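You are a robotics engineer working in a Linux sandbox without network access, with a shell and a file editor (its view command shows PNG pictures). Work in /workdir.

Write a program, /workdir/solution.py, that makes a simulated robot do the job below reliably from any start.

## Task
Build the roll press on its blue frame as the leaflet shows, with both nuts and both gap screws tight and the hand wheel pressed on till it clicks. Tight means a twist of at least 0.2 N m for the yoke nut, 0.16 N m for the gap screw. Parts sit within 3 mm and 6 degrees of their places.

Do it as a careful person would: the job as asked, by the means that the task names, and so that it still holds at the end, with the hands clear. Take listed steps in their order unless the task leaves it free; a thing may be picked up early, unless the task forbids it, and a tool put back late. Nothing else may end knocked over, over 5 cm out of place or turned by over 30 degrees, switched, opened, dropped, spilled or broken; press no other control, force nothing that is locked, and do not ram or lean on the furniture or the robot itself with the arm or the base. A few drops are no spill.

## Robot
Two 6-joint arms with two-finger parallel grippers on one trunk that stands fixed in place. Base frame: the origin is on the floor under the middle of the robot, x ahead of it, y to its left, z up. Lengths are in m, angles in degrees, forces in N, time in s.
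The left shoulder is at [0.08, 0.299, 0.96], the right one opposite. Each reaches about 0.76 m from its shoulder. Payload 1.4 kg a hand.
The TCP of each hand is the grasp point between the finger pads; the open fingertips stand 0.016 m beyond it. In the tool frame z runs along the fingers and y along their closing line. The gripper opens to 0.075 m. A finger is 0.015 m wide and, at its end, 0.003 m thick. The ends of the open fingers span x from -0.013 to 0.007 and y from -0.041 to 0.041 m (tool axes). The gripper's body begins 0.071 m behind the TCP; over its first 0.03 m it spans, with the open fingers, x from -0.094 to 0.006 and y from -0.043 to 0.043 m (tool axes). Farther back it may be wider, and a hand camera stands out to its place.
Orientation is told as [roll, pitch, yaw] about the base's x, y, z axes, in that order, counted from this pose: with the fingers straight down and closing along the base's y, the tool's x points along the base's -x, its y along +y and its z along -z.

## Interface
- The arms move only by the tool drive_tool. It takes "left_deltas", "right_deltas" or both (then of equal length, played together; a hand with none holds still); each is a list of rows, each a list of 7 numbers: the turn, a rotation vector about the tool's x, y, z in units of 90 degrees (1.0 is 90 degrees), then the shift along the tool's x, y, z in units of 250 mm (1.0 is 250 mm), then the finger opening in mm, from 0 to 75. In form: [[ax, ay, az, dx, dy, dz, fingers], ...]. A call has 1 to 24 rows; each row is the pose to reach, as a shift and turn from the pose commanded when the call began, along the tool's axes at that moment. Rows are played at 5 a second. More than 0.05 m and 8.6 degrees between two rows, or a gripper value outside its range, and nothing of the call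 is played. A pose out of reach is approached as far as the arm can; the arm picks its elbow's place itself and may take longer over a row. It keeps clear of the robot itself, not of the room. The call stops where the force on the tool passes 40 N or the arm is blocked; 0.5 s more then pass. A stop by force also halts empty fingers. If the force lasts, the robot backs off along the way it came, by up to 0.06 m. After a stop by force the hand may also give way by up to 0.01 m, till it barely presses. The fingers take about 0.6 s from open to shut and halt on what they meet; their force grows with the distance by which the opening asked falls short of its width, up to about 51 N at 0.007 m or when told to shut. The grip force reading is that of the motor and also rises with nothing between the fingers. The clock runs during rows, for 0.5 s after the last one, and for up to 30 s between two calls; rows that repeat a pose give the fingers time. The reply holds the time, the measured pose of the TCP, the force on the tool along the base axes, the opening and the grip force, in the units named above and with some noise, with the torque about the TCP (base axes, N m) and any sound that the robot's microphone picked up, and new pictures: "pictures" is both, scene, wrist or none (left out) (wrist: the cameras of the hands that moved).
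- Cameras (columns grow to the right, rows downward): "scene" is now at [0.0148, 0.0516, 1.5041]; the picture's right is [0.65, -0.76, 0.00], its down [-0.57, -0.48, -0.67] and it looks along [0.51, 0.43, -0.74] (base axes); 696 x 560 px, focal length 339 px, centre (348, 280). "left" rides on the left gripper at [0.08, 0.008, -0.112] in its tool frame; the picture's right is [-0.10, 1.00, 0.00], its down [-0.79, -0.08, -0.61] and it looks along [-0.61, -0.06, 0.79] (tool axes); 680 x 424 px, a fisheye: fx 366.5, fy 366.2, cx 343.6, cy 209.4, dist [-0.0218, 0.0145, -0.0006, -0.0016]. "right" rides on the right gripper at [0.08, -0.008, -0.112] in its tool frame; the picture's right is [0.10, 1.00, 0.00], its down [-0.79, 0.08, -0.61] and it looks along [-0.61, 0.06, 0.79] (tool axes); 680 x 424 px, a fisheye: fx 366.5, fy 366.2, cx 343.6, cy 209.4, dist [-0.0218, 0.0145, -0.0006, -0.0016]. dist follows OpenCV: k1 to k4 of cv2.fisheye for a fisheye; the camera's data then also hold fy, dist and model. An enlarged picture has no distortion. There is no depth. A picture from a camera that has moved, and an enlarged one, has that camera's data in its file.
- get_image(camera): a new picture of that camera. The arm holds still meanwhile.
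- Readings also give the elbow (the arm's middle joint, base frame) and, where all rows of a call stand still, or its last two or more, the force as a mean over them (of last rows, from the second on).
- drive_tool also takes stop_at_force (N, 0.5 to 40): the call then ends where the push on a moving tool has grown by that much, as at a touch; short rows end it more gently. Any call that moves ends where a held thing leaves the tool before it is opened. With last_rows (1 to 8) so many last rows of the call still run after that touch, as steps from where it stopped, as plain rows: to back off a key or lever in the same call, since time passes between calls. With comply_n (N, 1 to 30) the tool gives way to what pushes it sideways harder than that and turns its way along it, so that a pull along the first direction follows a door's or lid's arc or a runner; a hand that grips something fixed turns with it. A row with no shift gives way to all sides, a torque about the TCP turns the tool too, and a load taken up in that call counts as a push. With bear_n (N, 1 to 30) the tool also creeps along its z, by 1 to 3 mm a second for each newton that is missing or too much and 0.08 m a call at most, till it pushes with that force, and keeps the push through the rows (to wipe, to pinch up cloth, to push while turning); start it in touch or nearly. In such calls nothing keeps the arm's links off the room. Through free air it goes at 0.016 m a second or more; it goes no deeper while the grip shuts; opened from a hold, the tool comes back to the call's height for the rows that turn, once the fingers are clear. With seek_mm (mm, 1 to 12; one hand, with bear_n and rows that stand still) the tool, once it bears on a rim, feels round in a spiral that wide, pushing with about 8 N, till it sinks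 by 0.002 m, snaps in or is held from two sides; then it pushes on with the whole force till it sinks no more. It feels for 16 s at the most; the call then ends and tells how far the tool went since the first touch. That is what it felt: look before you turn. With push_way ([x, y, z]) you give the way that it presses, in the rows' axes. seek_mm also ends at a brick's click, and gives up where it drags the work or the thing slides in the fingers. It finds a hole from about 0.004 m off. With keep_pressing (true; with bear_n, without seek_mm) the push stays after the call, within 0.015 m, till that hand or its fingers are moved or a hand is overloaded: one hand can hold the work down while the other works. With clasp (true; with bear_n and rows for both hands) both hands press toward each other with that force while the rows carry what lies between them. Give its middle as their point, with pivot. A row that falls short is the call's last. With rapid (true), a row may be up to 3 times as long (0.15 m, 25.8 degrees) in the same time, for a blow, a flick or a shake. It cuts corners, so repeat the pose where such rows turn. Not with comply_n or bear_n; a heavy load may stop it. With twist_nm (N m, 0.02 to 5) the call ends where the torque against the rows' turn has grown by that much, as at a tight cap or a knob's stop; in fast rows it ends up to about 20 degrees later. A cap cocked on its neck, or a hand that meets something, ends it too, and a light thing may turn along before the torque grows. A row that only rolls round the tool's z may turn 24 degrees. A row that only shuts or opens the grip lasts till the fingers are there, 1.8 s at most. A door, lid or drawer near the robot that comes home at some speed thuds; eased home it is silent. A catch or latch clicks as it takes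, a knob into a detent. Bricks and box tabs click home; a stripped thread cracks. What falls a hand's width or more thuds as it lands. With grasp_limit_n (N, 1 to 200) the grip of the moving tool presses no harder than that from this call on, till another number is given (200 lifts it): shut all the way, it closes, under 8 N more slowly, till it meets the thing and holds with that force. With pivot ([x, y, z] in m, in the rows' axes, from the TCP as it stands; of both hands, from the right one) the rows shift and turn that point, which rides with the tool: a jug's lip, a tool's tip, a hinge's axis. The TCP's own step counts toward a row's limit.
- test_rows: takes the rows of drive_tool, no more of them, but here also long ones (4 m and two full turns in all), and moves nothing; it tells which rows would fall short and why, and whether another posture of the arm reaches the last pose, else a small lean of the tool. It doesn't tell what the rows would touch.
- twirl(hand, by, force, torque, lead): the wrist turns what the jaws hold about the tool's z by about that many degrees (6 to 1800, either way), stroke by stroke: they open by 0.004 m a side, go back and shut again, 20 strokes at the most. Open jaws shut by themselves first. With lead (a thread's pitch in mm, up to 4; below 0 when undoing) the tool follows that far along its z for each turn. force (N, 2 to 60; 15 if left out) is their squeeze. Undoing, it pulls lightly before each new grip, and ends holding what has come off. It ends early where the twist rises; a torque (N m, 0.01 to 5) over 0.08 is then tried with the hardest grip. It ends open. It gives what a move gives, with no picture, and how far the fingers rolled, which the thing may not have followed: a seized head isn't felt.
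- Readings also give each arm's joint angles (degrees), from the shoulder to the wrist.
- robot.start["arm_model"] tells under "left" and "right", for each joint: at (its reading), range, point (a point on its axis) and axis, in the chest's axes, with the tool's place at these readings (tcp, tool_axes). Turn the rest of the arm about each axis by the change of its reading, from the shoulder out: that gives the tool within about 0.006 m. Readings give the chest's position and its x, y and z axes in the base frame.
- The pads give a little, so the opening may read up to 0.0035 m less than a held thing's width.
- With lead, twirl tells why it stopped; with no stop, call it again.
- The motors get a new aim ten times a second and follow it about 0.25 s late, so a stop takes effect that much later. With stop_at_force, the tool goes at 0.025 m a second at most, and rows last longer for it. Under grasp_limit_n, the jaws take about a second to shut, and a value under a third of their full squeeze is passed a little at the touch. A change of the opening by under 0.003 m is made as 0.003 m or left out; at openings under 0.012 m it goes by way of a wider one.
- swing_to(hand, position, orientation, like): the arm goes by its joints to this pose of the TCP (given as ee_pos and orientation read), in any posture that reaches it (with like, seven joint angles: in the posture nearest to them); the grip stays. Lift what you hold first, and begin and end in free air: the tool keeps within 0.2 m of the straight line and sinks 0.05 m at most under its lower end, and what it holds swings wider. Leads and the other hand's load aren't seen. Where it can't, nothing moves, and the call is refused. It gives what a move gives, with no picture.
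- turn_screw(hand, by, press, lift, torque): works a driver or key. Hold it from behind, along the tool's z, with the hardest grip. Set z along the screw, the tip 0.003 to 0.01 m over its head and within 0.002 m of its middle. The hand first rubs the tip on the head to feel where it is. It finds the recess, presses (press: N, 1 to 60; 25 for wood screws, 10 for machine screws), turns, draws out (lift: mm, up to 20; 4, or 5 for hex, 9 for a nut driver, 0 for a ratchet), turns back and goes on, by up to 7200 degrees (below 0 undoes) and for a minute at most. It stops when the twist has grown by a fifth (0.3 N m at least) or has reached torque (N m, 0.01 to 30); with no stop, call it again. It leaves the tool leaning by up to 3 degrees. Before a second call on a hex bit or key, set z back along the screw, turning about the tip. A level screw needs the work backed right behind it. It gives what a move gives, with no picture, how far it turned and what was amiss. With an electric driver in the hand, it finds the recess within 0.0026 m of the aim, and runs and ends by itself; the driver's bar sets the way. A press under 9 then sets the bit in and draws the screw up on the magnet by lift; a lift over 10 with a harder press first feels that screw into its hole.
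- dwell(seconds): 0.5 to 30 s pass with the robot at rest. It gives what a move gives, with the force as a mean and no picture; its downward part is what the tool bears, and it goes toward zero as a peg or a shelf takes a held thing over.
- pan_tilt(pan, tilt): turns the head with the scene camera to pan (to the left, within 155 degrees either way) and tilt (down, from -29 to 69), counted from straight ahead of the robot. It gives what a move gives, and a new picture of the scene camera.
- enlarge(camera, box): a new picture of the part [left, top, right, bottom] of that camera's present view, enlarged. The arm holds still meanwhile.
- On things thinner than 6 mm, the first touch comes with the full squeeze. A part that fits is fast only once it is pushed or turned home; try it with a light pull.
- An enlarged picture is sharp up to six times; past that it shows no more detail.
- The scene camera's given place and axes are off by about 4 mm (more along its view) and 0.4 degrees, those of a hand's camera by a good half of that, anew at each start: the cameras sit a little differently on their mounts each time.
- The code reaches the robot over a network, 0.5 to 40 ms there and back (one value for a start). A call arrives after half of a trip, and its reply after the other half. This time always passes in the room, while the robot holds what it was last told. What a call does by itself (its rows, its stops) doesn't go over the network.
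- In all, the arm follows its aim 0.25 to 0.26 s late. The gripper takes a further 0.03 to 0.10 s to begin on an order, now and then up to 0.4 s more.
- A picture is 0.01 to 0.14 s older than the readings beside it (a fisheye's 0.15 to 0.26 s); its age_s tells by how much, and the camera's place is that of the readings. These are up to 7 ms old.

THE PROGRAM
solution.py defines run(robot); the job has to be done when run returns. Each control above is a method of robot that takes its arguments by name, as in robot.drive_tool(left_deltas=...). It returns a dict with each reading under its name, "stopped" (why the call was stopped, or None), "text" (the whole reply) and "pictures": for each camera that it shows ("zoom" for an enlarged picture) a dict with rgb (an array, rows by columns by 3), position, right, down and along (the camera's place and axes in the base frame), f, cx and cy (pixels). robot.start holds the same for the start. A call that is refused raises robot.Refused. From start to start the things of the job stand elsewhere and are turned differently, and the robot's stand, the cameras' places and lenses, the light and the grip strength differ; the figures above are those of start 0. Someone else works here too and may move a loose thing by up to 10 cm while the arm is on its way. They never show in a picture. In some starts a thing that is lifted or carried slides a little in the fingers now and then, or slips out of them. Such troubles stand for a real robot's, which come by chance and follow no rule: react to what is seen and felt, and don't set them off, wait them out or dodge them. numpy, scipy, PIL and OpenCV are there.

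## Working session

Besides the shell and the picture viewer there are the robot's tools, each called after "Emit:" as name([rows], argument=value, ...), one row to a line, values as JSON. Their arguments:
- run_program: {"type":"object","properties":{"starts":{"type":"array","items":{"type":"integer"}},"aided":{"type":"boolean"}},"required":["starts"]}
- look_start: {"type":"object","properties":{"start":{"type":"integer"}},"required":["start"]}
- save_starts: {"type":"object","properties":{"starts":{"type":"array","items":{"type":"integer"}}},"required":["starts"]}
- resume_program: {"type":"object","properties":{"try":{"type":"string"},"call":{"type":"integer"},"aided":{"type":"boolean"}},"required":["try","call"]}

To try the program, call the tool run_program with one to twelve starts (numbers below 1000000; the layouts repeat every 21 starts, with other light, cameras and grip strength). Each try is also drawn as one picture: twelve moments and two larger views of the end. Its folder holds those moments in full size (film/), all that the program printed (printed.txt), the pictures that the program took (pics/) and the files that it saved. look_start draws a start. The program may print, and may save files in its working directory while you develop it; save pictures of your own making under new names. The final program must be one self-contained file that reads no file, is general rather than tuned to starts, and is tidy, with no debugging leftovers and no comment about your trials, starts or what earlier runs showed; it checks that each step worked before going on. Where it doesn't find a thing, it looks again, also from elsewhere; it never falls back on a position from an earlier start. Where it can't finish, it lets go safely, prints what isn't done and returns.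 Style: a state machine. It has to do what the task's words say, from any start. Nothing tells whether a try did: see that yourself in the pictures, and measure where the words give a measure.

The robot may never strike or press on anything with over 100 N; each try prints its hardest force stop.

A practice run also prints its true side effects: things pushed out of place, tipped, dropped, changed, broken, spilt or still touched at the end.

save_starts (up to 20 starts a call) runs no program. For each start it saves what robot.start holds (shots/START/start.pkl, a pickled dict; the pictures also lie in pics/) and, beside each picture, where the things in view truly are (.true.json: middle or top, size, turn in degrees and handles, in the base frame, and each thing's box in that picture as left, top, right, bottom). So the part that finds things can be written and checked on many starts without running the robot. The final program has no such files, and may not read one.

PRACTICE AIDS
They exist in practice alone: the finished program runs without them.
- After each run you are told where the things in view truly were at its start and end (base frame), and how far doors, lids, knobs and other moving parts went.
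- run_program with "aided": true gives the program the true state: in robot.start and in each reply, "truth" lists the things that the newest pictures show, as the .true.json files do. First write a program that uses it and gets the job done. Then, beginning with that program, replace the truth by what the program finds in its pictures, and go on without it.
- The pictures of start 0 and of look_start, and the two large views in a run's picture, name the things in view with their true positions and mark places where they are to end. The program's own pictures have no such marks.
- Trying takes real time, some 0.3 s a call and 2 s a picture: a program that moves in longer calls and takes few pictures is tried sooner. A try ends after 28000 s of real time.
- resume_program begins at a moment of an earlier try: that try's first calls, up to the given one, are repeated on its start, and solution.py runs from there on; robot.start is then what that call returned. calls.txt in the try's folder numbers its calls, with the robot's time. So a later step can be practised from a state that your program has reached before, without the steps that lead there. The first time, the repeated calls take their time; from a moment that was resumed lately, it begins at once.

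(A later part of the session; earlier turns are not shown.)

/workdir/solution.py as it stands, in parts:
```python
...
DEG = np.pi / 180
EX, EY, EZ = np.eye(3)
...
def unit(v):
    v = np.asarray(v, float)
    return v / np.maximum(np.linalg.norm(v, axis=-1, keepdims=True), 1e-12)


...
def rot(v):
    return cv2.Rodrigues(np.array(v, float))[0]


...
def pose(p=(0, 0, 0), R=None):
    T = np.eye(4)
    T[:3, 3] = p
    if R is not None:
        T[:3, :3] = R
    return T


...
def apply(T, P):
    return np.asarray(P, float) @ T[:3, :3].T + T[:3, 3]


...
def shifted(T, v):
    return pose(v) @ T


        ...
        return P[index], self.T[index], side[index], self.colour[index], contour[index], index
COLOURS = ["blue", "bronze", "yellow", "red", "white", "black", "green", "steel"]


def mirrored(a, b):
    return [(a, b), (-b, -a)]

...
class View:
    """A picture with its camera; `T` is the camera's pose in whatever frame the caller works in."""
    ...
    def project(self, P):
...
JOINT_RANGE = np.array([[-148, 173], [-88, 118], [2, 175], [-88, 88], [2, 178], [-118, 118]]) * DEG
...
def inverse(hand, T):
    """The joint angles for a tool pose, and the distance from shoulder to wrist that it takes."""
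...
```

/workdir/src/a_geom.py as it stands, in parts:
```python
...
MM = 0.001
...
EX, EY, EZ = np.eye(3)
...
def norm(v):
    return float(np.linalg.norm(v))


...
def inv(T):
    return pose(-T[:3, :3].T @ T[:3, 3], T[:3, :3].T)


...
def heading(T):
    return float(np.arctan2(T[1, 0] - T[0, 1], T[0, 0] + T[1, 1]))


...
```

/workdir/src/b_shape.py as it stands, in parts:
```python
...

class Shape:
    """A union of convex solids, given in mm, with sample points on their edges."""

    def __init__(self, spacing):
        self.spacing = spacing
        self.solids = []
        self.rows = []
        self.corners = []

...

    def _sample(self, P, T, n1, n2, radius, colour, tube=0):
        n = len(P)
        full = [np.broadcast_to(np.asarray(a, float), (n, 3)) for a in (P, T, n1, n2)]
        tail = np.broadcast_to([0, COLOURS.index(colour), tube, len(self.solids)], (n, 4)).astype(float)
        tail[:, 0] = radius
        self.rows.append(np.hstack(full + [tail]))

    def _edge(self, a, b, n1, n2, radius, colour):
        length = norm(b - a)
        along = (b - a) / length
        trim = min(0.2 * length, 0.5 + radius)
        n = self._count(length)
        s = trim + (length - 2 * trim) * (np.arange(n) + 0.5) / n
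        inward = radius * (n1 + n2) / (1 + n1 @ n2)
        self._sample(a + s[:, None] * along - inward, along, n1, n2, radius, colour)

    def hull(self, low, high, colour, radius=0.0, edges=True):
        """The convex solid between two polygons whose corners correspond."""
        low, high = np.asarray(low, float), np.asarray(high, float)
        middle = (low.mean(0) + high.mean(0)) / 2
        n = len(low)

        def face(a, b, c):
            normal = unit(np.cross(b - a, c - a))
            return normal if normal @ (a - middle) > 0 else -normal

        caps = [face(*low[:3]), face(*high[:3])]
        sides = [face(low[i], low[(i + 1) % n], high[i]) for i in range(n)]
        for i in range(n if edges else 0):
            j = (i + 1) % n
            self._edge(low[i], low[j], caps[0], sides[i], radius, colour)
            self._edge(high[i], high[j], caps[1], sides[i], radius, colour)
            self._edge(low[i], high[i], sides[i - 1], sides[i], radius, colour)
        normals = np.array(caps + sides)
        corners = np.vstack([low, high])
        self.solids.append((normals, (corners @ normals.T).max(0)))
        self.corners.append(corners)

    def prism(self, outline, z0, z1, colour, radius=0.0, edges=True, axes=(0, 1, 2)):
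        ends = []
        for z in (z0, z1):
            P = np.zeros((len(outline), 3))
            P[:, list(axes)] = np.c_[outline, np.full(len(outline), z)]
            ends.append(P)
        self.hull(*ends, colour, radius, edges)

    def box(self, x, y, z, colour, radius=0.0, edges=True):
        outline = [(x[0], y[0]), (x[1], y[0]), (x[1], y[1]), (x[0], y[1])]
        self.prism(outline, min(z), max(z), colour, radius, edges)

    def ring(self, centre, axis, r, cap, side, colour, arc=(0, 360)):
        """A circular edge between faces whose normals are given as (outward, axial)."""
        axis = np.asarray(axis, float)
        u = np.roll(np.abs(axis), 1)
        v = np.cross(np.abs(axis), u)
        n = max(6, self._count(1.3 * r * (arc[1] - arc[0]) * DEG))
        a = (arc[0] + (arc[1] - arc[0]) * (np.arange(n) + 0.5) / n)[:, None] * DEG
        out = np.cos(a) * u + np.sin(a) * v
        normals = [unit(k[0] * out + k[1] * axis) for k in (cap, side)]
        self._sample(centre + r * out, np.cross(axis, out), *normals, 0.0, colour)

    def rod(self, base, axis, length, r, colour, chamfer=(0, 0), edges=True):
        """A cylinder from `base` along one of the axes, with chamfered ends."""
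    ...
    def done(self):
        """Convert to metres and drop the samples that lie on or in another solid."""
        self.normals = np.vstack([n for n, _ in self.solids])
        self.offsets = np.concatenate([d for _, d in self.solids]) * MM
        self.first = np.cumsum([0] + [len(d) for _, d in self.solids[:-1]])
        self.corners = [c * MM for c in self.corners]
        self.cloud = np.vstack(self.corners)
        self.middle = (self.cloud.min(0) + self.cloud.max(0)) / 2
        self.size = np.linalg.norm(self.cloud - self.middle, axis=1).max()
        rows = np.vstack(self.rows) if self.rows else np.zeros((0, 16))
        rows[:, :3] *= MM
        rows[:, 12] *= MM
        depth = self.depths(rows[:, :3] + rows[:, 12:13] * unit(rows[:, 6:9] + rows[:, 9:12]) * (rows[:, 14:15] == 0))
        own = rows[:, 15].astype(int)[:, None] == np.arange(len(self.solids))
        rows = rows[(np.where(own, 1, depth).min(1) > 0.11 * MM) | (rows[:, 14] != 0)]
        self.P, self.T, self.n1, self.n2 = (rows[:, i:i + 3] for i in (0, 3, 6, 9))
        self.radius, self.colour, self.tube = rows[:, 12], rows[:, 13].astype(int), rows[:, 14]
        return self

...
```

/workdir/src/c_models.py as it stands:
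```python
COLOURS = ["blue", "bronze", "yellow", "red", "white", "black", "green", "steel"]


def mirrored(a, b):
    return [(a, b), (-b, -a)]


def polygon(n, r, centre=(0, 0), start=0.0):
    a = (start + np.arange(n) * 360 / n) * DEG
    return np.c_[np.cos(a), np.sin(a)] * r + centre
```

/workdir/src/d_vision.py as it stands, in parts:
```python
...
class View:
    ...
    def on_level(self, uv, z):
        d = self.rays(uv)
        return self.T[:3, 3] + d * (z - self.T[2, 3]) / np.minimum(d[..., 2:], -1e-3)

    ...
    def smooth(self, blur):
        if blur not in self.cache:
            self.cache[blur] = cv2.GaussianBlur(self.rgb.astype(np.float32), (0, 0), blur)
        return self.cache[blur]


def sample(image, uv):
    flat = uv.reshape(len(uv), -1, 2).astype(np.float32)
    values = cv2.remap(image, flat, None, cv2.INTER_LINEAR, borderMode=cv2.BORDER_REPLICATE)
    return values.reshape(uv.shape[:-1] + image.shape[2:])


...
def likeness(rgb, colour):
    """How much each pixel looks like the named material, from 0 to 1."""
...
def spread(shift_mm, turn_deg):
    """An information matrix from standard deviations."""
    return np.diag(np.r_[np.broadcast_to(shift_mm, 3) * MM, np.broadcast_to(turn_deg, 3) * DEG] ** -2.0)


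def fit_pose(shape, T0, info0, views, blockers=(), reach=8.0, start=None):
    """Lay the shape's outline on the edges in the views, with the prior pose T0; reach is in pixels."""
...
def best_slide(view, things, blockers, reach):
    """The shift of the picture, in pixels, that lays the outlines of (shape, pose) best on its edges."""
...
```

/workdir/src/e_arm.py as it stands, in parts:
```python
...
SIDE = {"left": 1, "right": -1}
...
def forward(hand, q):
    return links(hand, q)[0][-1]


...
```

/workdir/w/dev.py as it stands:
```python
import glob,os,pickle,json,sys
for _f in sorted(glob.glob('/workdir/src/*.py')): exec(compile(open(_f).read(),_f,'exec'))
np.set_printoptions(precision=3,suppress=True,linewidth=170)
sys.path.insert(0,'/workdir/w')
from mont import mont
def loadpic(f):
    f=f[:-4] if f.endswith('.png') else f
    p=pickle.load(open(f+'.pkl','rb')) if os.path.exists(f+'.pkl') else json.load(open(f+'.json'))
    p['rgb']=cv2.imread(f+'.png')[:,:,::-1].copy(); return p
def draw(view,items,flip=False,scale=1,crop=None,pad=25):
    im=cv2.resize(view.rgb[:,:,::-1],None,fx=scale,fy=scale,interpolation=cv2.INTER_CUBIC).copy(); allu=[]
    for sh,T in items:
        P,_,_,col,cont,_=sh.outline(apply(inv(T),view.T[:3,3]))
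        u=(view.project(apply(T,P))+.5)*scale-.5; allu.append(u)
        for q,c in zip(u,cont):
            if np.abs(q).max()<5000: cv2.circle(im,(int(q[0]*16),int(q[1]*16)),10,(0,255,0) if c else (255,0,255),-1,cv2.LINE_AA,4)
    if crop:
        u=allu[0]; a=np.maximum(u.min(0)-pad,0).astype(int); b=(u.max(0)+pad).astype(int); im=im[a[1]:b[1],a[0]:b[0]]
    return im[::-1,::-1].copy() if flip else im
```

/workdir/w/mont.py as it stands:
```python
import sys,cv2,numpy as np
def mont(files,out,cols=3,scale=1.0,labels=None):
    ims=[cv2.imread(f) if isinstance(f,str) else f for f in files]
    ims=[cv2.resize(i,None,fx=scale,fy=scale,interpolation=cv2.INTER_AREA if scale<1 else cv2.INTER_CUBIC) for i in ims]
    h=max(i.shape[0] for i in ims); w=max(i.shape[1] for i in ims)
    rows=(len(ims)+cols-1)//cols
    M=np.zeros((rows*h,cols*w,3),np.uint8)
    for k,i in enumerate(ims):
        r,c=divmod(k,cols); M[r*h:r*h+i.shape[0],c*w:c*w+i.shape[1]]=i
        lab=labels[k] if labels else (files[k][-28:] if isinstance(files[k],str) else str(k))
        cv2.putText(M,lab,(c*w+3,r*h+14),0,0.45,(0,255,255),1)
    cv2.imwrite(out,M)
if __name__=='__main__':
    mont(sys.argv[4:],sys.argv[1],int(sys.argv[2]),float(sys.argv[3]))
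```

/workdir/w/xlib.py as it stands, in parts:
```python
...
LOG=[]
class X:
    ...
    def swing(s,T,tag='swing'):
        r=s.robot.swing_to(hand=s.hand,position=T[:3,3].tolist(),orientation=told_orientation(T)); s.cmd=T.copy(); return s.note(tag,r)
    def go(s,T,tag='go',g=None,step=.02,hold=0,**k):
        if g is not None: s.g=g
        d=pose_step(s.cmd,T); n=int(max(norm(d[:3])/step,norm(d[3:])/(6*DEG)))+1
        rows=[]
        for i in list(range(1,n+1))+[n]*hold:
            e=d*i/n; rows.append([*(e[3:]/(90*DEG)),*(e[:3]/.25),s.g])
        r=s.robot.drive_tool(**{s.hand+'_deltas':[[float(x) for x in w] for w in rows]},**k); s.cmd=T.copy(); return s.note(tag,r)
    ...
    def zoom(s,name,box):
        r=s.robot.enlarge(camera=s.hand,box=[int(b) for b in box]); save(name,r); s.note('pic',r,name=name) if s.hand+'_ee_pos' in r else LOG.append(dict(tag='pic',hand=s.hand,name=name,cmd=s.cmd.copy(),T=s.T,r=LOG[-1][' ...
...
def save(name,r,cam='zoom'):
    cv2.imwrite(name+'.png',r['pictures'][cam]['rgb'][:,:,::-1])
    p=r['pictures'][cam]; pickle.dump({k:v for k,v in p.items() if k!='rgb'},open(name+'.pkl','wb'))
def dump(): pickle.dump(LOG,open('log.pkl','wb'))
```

View /workdir/w/m1.png

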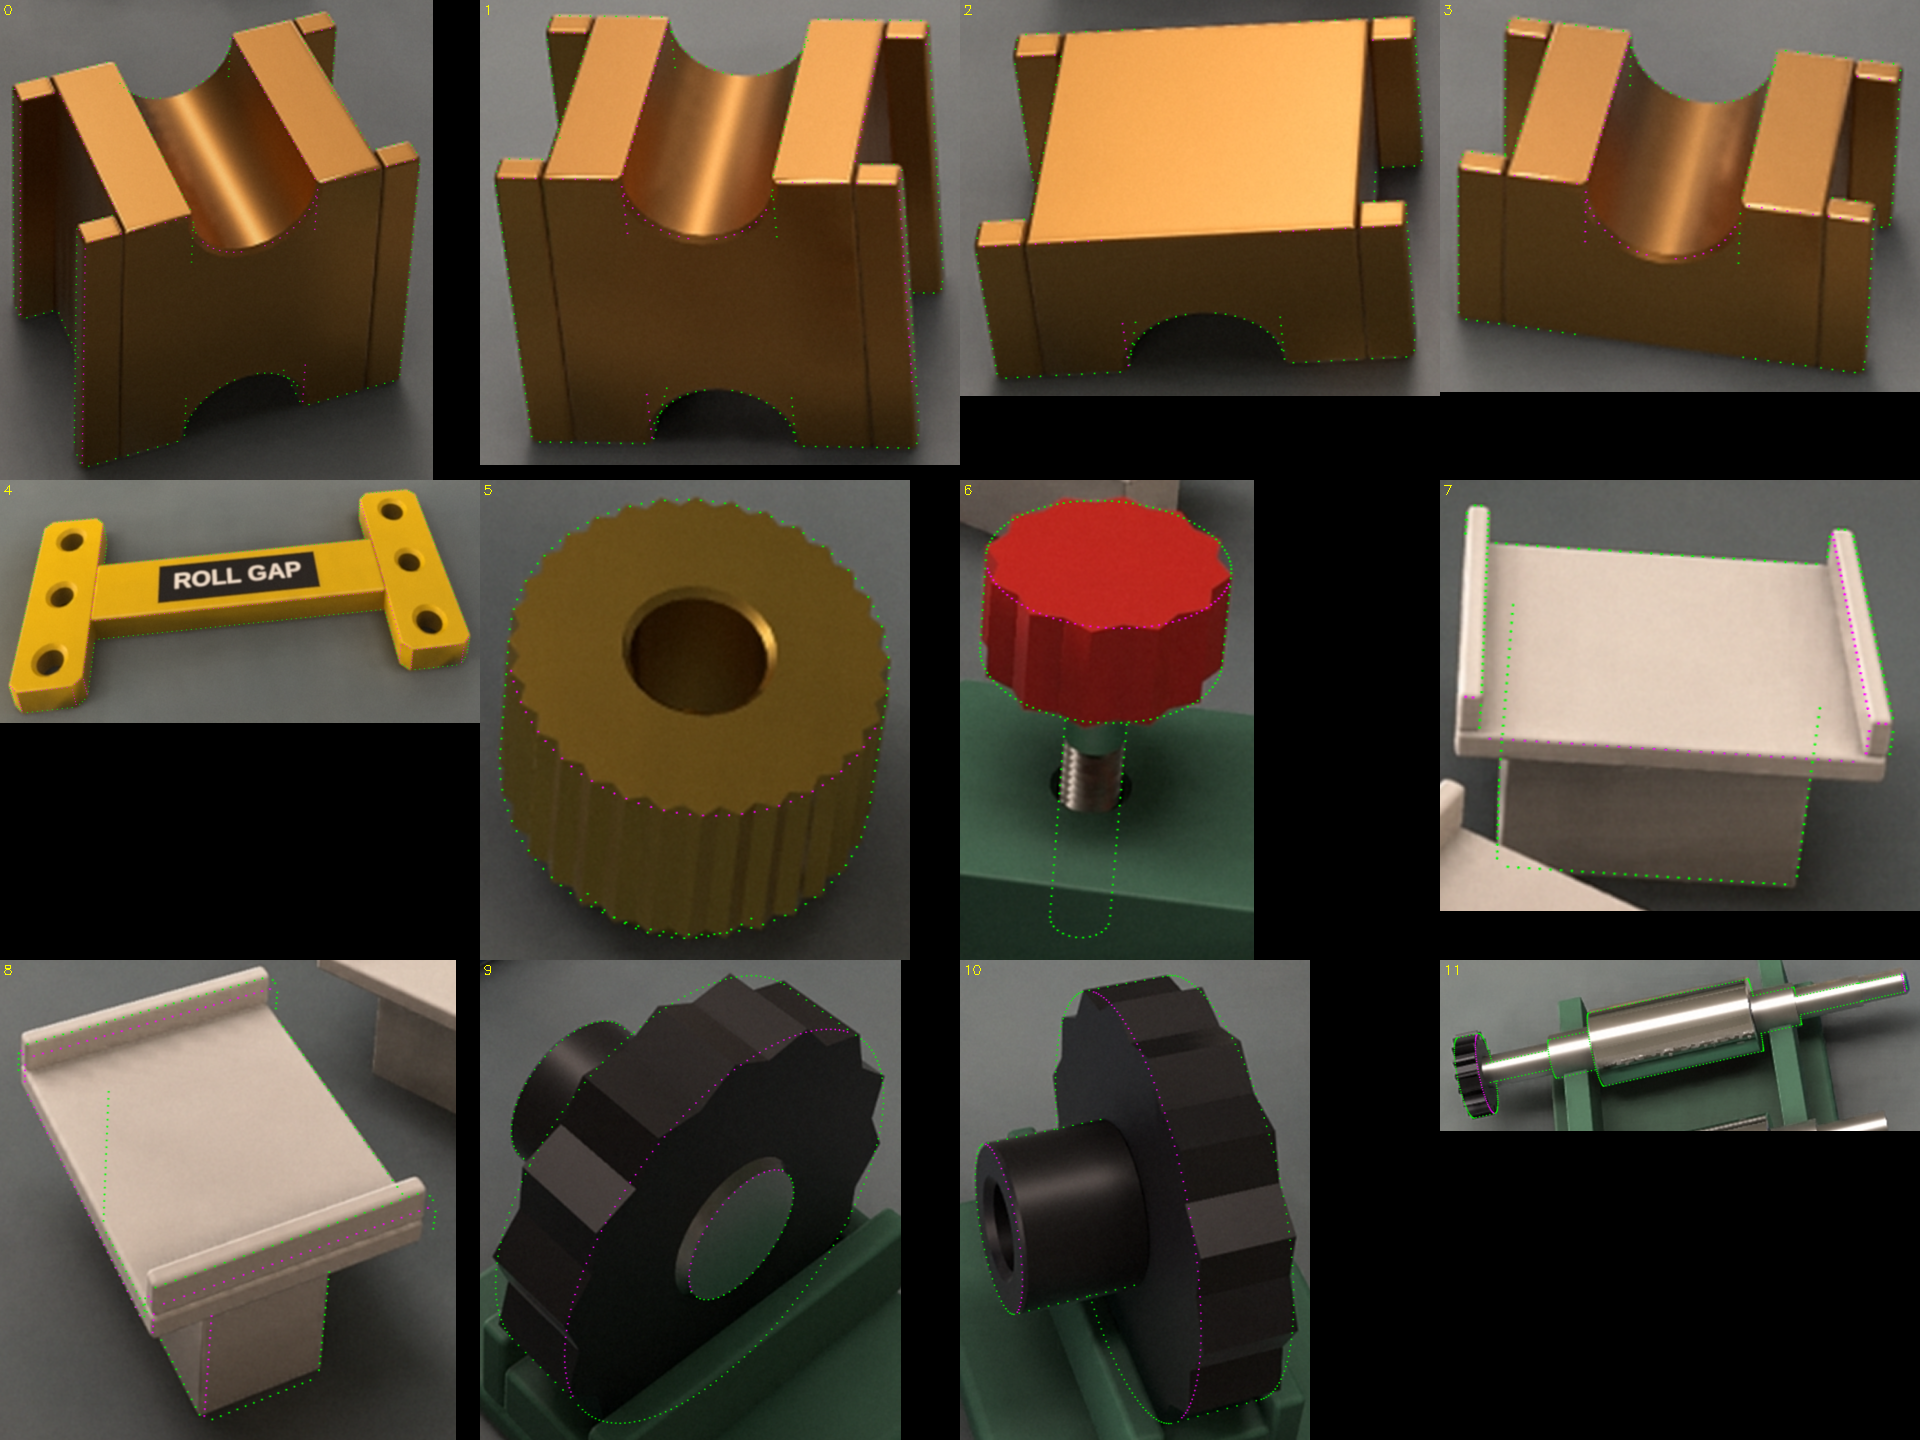

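```bash
cd /workdir
cat src/*.py w/xlib.py > solution.py; cat >> solution.py <<'E'
def run(robot):
    try: main(robot)
    finally: dump()
def main(robot):
    L=X(robot,'left')
    v=View(robot.pan_tilt(pan=0,tilt=40)['pictures']['scene']); eye=v.T[:3,3]
    p=np.array([.50,-.05,1.08]); view=unit(p+[0,.07,0]-eye); z=unit(np.cross(view,EZ)); 
    if z[1]>0: z=-z
    z=unit(z+.15*view)
    k=0
    for roll in [0,45,90,135,180,225,270,315]:
        x=unit(view-z*(view@z)); R=np.array([x,np.cross(z,x),z]).T@rot(roll*DEG*EZ); T=pose(p,R)
        T=shifted(T,R[:,0]*.044)
        q,sp=inverse('left',T); ok=sp<.51 and (np.minimum(q-JOINT_RANGE[:,0],JOINT_RANGE[:,1]-q)>0).all()
        print(roll,(q/DEG).round(),round(sp,3),ok)
        if not ok: continue
        L.swing(T); 
        for g in (75,25):
            L.go(T,g=g,hold=8); u=v.project(apply(L.T,[0,0,-.07]))
            save('g%d_%d'%(roll,g),robot.enlarge(camera='scene',box=[int(u[0]-75),int(u[1]-60),int(u[0]+75),int(u[1]+60)])); LOG[-1]['name']='g%d_%d'%(roll,g)
    for g in (75,50,25,0):
        L.go(L.cmd,g=g,hold=8); L.zoom('f%d'%g,[170,60,510,400])
E
```

```text
(no output)
```

Emit:
run_program(starts=[1], aided=true)

```text
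start 1: the program ran to its end; ended at 45 s after 34 calls; force stops 0; side effects: none; picture: runs/010_start1/film.png
truly, at the start (base frame, m): lower roll middle [0.434, 0.224, 0.771], turned 15.0 degrees; long-ended upper roll middle [0.506, 0.233, 0.771], turned 15.0 degrees; press yoke middle [0.638, 0.264, 0.746], turned -101.0 degrees; half bearing middle [0.472, 0.091, 0.749], turned -104.0 degrees; double bearing middle [0.465, -0.071, 0.757], turned -78.0 degrees; half bearing middle [0.394, -0.081, 0.749], turned -93.0 degrees; feed table middle [0.732, -0.252, 0.758], turned -81.0 degrees; half bearing middle [0.475, 0.01, 0.749], turned -109.0 degrees; double bearing middle [0.397, -0.028, 0.757], turned -98.0 degrees; half bearing middle [0.456, -0.202, 0.749], turned -96.0 degrees; feed table middle [0.663, -0.248, 0.758], turned -111.0 degrees; yoke nut middle [0.391, -0.188, 0.749], turned -104.0 degrees; gap screw middle [0.565, -0.272, 0.77], turned -87.0 degrees; yoke nut middle [0.427, -0.329, 0.749], turned -60.0 degrees; gap screw middle [0.568, -0.332, 0.77], turned -87.0 degrees; hand wheel middle [0.54, -0.173, 0.776], turned -1.0 degrees
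truly, at the end (base frame, m): lower roll middle [0.434, 0.224, 0.771], turned 15.0 degrees; long-ended upper roll middle [0.506, 0.233, 0.771], turned 15.0 degrees; press yoke middle [0.638, 0.264, 0.746], turned -101.0 degrees; half bearing middle [0.472, 0.091, 0.749], turned -104.0 degrees; double bearing middle [0.465, -0.071, 0.757], turned -78.0 degrees; half bearing middle [0.394, -0.081, 0.749], turned -93.0 degrees; feed table middle [0.732, -0.252, 0.758], turned -81.0 degrees; half bearing middle [0.475, 0.01, 0.749], turned -109.0 degrees; double bearing middle [0.397, -0.028, 0.757], turned -98.0 degrees; half bearing middle [0.456, -0.202, 0.749], turned -96.0 degrees; feed table middle [0.663, -0.248, 0.758], turned -111.0 degrees; yoke nut middle [0.391, -0.188, 0.749], turned -104.0 degrees; gap screw middle [0.565, -0.272, 0.77], turned -87.0 degrees; yoke nut middle [0.427, -0.329, 0.749], turned -60.0 degrees; gap screw middle [0.568, -0.332, 0.77], turned -87.0 degrees; hand wheel middle [0.54, -0.173, 0.776], turned -1.0 degrees
0 [ 24.  28.  95. -22.  33. -56.] 0.392 True
45 [  24.   28.   95.  -22.   33. -101.] 0.392 True
90 [  24.   28.   95.  -22.   33. -146.] 0.392 False
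135 [ 24.  28.  95. -22.  33. 169.] 0.392 False
180 [ 24.  28.  95. -22.  33. 124.] 0.392 False
225 [ 24.  28.  95. -22.  33.  79.] 0.392 True
270 [ 24.  28.  95. -22.  33.  34.] 0.392 True
315 [ 24.  28.  95. -22.  33. -11.] 0.392 True
```

```bash
cd /workdir; python3 - <<'E'
import sys; sys.path.insert(0,'w')
from dev import *
D='runs/010_start1/'
N=['g0_75','g45_25','g225_25','g270_25','g315_25','f25']
mont([(255*(cv2.imread(D+n+'.png')/255)**.6).astype('u1') for n in N],'w/m1.png',3,.9,N)
E
```

```text
(no output)
```

View /workdir/w/m1.png

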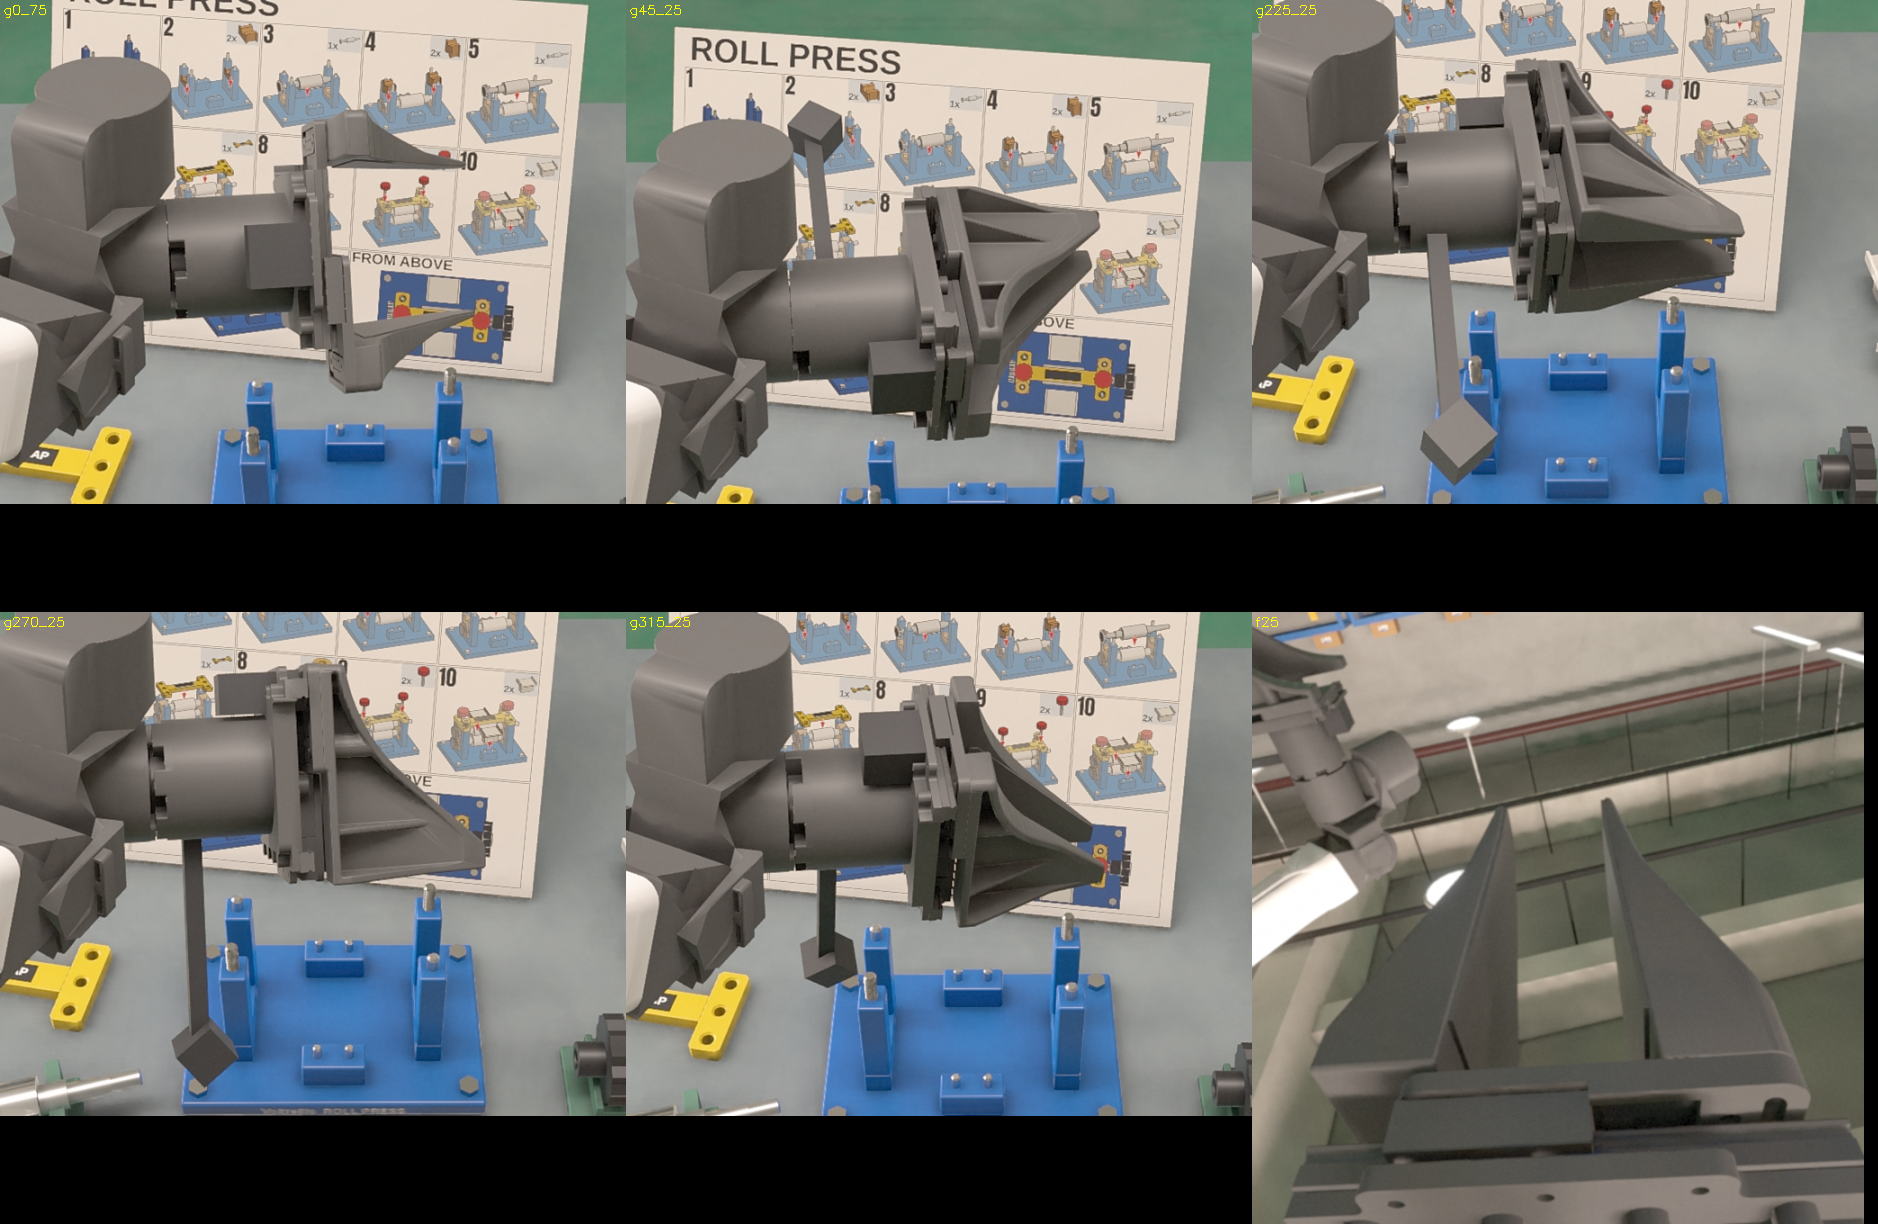

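```bash
cd /workdir; cat > w/t7.py <<'E'
from dev import *
D='runs/010_start1/'
L={e['name']:e for e in pickle.load(open(D+'log.pkl','rb')) if 'name' in e}
off=np.array([-1.2,-.1,.5,-2.6,-1.05,-.95])*DEG
def ortho(n,ax,val,lo,hi):
    v=View(loadpic(D+n)); T=forward('left',inverse('left',L[n]['T'])[0]+off); s=5
    zs=np.arange(-150,30,1/s); os_=np.arange(lo,hi,1/s); Z,O=np.meshgrid(zs,os_)
    P=np.zeros(Z.shape+(3,)); P[...,2]=Z; P[...,ax]=O; P[...,1-ax]=val
    im=sample(v.rgb[:,:,::-1].copy(),v.project(apply(T,P*MM))); im=(255*(im/255)**.6).astype('u1')
    for z in range(-140,30,20): cv2.line(im,((z+150)*s,0),((z+150)*s,2000),(0,200,255),1); cv2.putText(im,str(z),((z+150)*s,30),0,.5,(0,0,255),1)
    for o in range(-100,120,20): cv2.line(im,(0,(o-lo)*s),(2000,(o-lo)*s),(0,200,255),1); cv2.putText(im,str(o),(0,(o-lo)*s),0,.5,(0,0,255),1)
    print(n,apply(inv(T),v.T[:3,3]))
    return im
mont([ortho('g270_25',0,-14,-105,105),ortho('g0_75',1,-5,-105,105)],'w/m1.png',2)
E
python3 w/t7.py
```

```text
g270_25 [-0.068 -0.61  -0.148]
g0_75 [-0.652  0.019 -0.153]
```

View /workdir/w/m1.png

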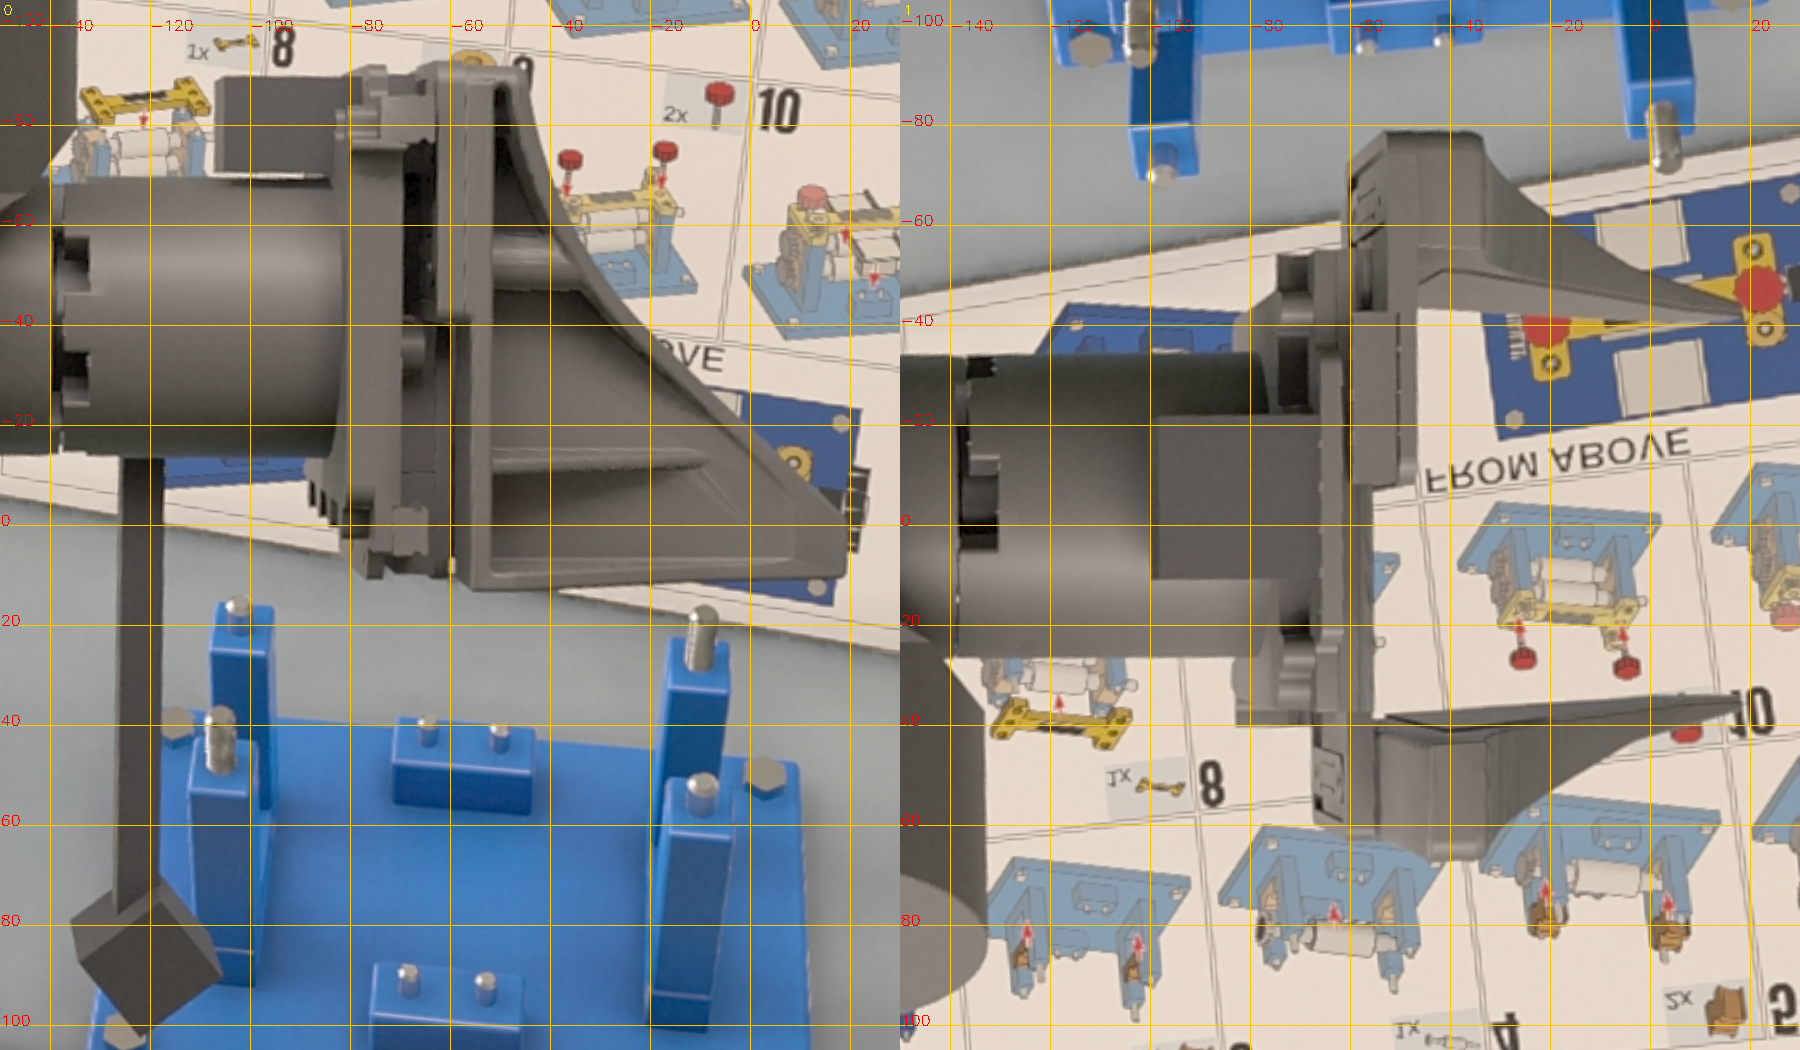

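```bash
cd /workdir; python3 - <<'E'
import re
s=open('src/b_shape.py').read()
s=s.replace('''    def _sample(self, P, T, n1, n2, radius, colour, tube=0):
        n = len(P)
        full = [np.broadcast_to(np.asarray(a, float), (n, 3)) for a in (P, T, n1, n2)]
        tail = np.broadcast_to([0, COLOURS.index(colour), tube, len(self.solids)], (n, 4)).astype(float)
        tail[:, 0] = radius
        self.rows.append(np.hstack(full + [tail]))
''','''    def _sample(self, P, T, n1, n2, radius, colour, tube=0, owner=None):
        """Edge points between two faces, or (tube) points on the axis of a cylinder, for one of its sides."""
        n = len(P)
        full = [np.broadcast_to(np.asarray(a, float), (n, 3)) for a in (P, T, n1, n2)]
        tail = [radius, COLOURS.index(colour), tube, len(self.solids) if owner is None else owner]
        self.rows.append(np.hstack(full + [np.broadcast_to(tail, (n, 4))]))
''')
s=s.replace('''    def _edge(self, a, b, n1, n2, radius, colour):
        length''','''    def edge(self, a, b, n1, n2, radius, colour, owner=None):
        a, b = np.asarray(a, float), np.asarray(b, float)
        length''').replace('self._edge(','self.edge(').replace("along, n1, n2, radius, colour)\n","along, n1, n2, radius, colour, 0, owner)\n")
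s=s.replace("colour, arc=(0, 360)):","colour, arc=(0, 360), owner=None):").replace("*normals, 0.0, colour)","*normals, 0.0, colour, 0, owner)")
s=s.replace("rows = rows[(np.where(own, 1, depth).min(1) > 0.11 * MM) | (rows[:, 14] != 0)]","rows = rows[(np.where(own, 1, depth).min(1) > 0.11 * MM) | (rows[:, 14] != 0) | (rows[:, 15] == FREE)]")
s=s.replace("class Shape:","COLOURS = [\"blue\", \"bronze\", \"yellow\", \"red\", \"white\", \"black\", \"green\", \"steel\"]\nFREE = -1  # owner of an edge that is kept although it lies on a solid: the rim of a hole\n\n\nclass Shape:",1)
open('src/b_shape.py','w').write(s)
E
cat > src/c_models.py <<'E'
# ---------------------------------------------------------------- the press and its parts
# Frame axes: x from its front to its back, y toward the gears, z up from the bench. Sizes in mm.

STAND_Y, STUD_X, BLOCK_X = 66.0, 25.7, 46.0
SILL_TOP, POST_TOP, STUD_TOP, PIN_TOP, BLOCK_TOP, PEG_TOP = 31.0, 105.0, 127.0, 115.5, 35.2, 45.0
HALF_HIGH, DOUBLE_HIGH, YOKE_HIGH, NUT_HIGH, SCREW_HIGH, KNOB_FOOT = 17.8, 34.3, 12.0, 18.0, 53.0, 39.5
SHAFT_END, HUB_END = 102.0, 32.5


def mirrored(a, b):
    return [(a, b), (-b, -a)]


def polygon(n, r, centre=(0, 0)):
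    a = np.arange(n) * 2 * np.pi / n
    return np.c_[np.cos(a), np.sin(a)] * r + centre


def frame_shape():
    s = Shape(2.5)
    s.box((-69.4, 69.4), (-104.7, 104.7), (0, 12.3), "blue", 1.5)
    for y in mirrored(57.1, 74.9):
        s.box((-35.8, 35.8), y, (12.3, SILL_TOP), "blue", 1.8)
        for x in mirrored(15.7, 35.8):
            s.box(x, y, (SILL_TOP, POST_TOP), "blue", 1.8)
    for x in mirrored(35.9, 56.1):
        s.box(x, (-22, 22), (12.3, BLOCK_TOP), "blue", 2.5)
    for i in (-1, 1):
        for j in (-1, 1):
            top, chamfer = (PIN_TOP, 1.5) if i == j else (STUD_TOP, 1.0)
            s.rod((i * STUD_X, j * STAND_Y, POST_TOP), EZ, top - POST_TOP, 3.88, "steel", (0, chamfer))
            s.rod((i * BLOCK_X, j * 11, BLOCK_TOP), EZ, PEG_TOP - BLOCK_TOP, 2.95, "steel", (0, 1))
            s.prism(polygon(6, 7, (i * 58, j * 93)), 12.3, 18.5, "steel")
    return s.done()


def bearing_shape(high, groove_up, groove_down):
    s = Shape(1.2)
    a, w, g = 15.0, 12.6, 7.4
    s.box((-g, g), (-w, w), (g * groove_down, high - g * groove_up), "bronze", edges=False)
    for x in mirrored(g, a):
        s.box(x, (-w, w), (0, high), "bronze", edges=False)
    for z, up, grooved, arc in ((high, 1, groove_up, (100, 260)), (0, -1, groove_down, (-80, 80))):
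        for i in (-1, 1):
            s.edge((i * a, -9.7, z), (i * a, 9.7, z), up * EZ, i * EX, 0, "bronze", FREE)
            for x in mirrored(g, a) if grooved else [(-a, a)]:
                s.edge((x[0], i * w, z), (x[1], i * w, z), up * EZ, i * EY, 0, "bronze", FREE)
            if grooved:
                s.edge((i * g, -w, z), (i * g, w, z), up * EZ, -i * EX, 0, "bronze", FREE)
                s.ring(np.array([0, i * w, z]), EY, g, (0, i), (-1, 0), "bronze", arc, FREE)
    for x in mirrored(a, 19.6):
        for y in mirrored(9.7, w):
            s.box(x, y, (0, high), "bronze")
    return s.done()


def roll_shape(long_end):
    s = Shape(1.6)
    s.rod((0, -35, 0), EY, 70, 16.4, "steel")
    for i in (-1, 1):
        s.rod((0, i * 35, 0), i * EY, 17.7, 9, "steel")
        s.rod((0, i * 52.7, 0), i * EY, 28.3, 6.8, "steel")
    s.rod((0, 81, 0), EY, 9, 17.9, "black")
    if long_end:
        s.rod((0, -81, 0), -EY, SHAFT_END - 81, 6, "steel", (0, 1))
    return s.done()


def yoke_shape():
    s = Shape(1.8)
    x, c = 35.9, 3.2
    for a, b in mirrored(54, 78):
        outline = [(-x, a + c), (c - x, a), (x - c, a), (x, a + c), (x, b - c), (x - c, b), (c - x, b), (-x, b - c)]
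        s.prism(outline, 0, YOKE_HIGH, "yellow", 0.8)
        for hole in (-STUD_X, 0, STUD_X):
            s.ring(np.array([hole, (a + b) / 2, YOKE_HIGH - 1.5]), EZ, 4.6, (0, 1), (-1, 0), "yellow", owner=FREE)
    s.box((-12.1, 12.1), (-54, 54), (0, YOKE_HIGH), "yellow", 0.8)
    return s.done()


def nut_shape():
    s = Shape(1.0)
    s.rod((0, 0, 0), EZ, 6.5, 7.3, "bronze")
    s.rod((0, 0, 6.5), EZ, NUT_HIGH - 6.5, 11.6, "bronze")
    s.ring(np.array([0, 0, NUT_HIGH]), EZ, 4.5, (0, 1), (-1, 0), "bronze", owner=FREE)
    return s.done()


def screw_shape():
    s = Shape(1.2)
    s.rod((0, 0, 0), EZ, KNOB_FOOT, 3.9, "steel", (0.8, 0))
    s.rod((0, 0, KNOB_FOOT), EZ, SCREW_HIGH - KNOB_FOOT, 15.2, "red")
    return s.done()


def table_shape():
    s = Shape(1.5)
    s.box((-10, 10), (-20, 20), (0, 29), "white", 0.5)
    s.box((-21, 21), (-27, 27), (29, 32), "white", 0.5)
    for y in mirrored(24, 27):
        s.box((-21, 21), y, (32, 37), "white", 0.5)
    return s.done()


def wheel_shape():
    s = Shape(1.5)
    s.rod((0, 0, 0), EY, 13.8, 30, "black")
    s.rod((0, 13.8, 0), EY, HUB_END - 13.8, 11.8, "black")
    s.rod((0, 0, 0), -EY, 1.6, 10, "steel")
    return s.done()


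FRAME = frame_shape()
SHAPES = {"lower half": bearing_shape(HALF_HIGH, True, False), "upper half": bearing_shape(HALF_HIGH, False, True),
          "double": bearing_shape(DOUBLE_HIGH, True, True), "lower roll": roll_shape(False),
          "upper roll": roll_shape(True), "yoke": yoke_shape(), "nut": nut_shape(), "screw": screw_shape(),
          "table": table_shape(), "wheel": wheel_shape()}

# Cross sections of a finger in tool axes: z, x from and to, inner and outer face beyond the half opening.
FINGER = [(16, -5, 7, 0, 3), (0, -20, 7, 0.4, 7), (-20, -39, 8, 1.2, 18), (-38, -58, 9, 2, 31), (-53, -95, 9, 3, 31)]


def hand_shape(hand, opening, with_camera=True):
    """The gripper in tool axes, for an opening in m."""
    s = Shape(3.0)
    h = opening / MM / 2
    for i in (-1, 1):
        cuts = [[(x, i * (h + y), z) for x, y in ((x0, y0), (x1, y0), (x1, y1), (x0, y1))] for z, x0, x1, y0, y1 in FINGER]
        for a, b in zip(cuts, cuts[1:]):
            s.hull(a, b, "black", edges=False)
    wide = max(46, h + 31)
    s.box((-95, 9), (-wide, wide), (-66, -53), "black", edges=False)
    s.box((-95, 9), (-46, 46), (-88, -66), "black", edges=False)
    s.box((-93, -15), (-29, 29), (-150, -88), "black", edges=False)
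    s.box((-82, -6), (-38, 38), (-215, -150), "black", edges=False)
    if with_camera:
        y = 7.5 * SIDE[hand]
        s.box((-15, 75), (y - 5, y + 5), (-129, -119), "black", edges=False)
        s.prism(polygon(4, 16, (83, -124)), y - 12, y + 12, "black", edges=False, axes=(0, 2, 1))
    return s.done()
E
cat > w/t8.py <<'E'
from dev import *
out={}
for s in range(21):
    v=View(pickle.load(open(f'shots/{s}/start.pkl','rb'))['pictures']['scene'])
    im=v.smooth(.7); m=(likeness(im,'blue')>.6).astype('u1'); pan=np.arctan2(v.T[1,2],v.T[0,2])
    best=None
    c0=np.array([.42,.42]) if s==0 else np.array([.33,.40]) if s==8 else np.array([.6,0])
    ys,xs=np.nonzero(m); P=v.on_level(np.c_[xs,ys].astype(float),.755); k=np.linalg.norm(P[:,:2]-c0,axis=1)<.16; c=np.median(P[k],0)
    for dy in np.arange(-.02,.1,.02):
      for yaw in np.arange(-12,13,6)+(45 if s in(0,8) else 0):
        T=pose([c[0],c[1]+dy,.74],rot(yaw*DEG*EZ)); sh,sc=best_slide(v,[(FRAME,T)],[],10)
        if best is None or sc>best[0]: best=(sc,T,sh)
    T=best[1].copy(); T[:3,3]=v.on_level(v.project(T[:3,3])+best[2],.74)
    f=fit_pose(FRAME,T,spread([10,10,.5],[.1,.1,5]),[v],reach=4); T=f.T; out[s]=T
    print(s,T[:2,3].round(3),round(heading(T)/DEG,1),round(f.share,2),end=' | ')
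pickle.dump(out,open('w/frames.pkl','wb'))
E
python3 w/t8.py
```

```text
0 [0.406 0.423] 45.4 0.52 | 1 [0.6   0.014] -0.2 0.62 | 2 [0.592 0.008] 0.2 0.58 | 3 [0.578 0.017] 0.1 0.7 | 4 [0.592 0.01 ] -0.6 0.56 | 5 [0.587 0.014] -0.0 0.63 | 6 [0.589 0.015] -0.4 0.45 | 7 [0.582 0.013] -0.6 0.52 | 8 [0.415 0.43 ] 45.0 0.68 | 9 [0.589 0.003] 0.3 0.86 | 10 [ 0.589 -0.001] -1.2 0.46 | 11 [0.583 0.005] -0.3 0.47 | 12 [0.587 0.009] -0.1 0.45 | 13 [0.586 0.014] 0.7 0.5 | 14 [0.589 0.013] 0.3 0.71 | 15 [0.597 0.004] 0.0 0.73 | 16 [0.586 0.012] -0.5 0.5 | 17 [0.593 0.015] -0.6 0.66 | 18 [0.593 0.012] -0.9 0.43 | 19 [0.587 0.015] -0.0 0.74 | 20 [0.592 0.008] 0.2 0.84 | 
```

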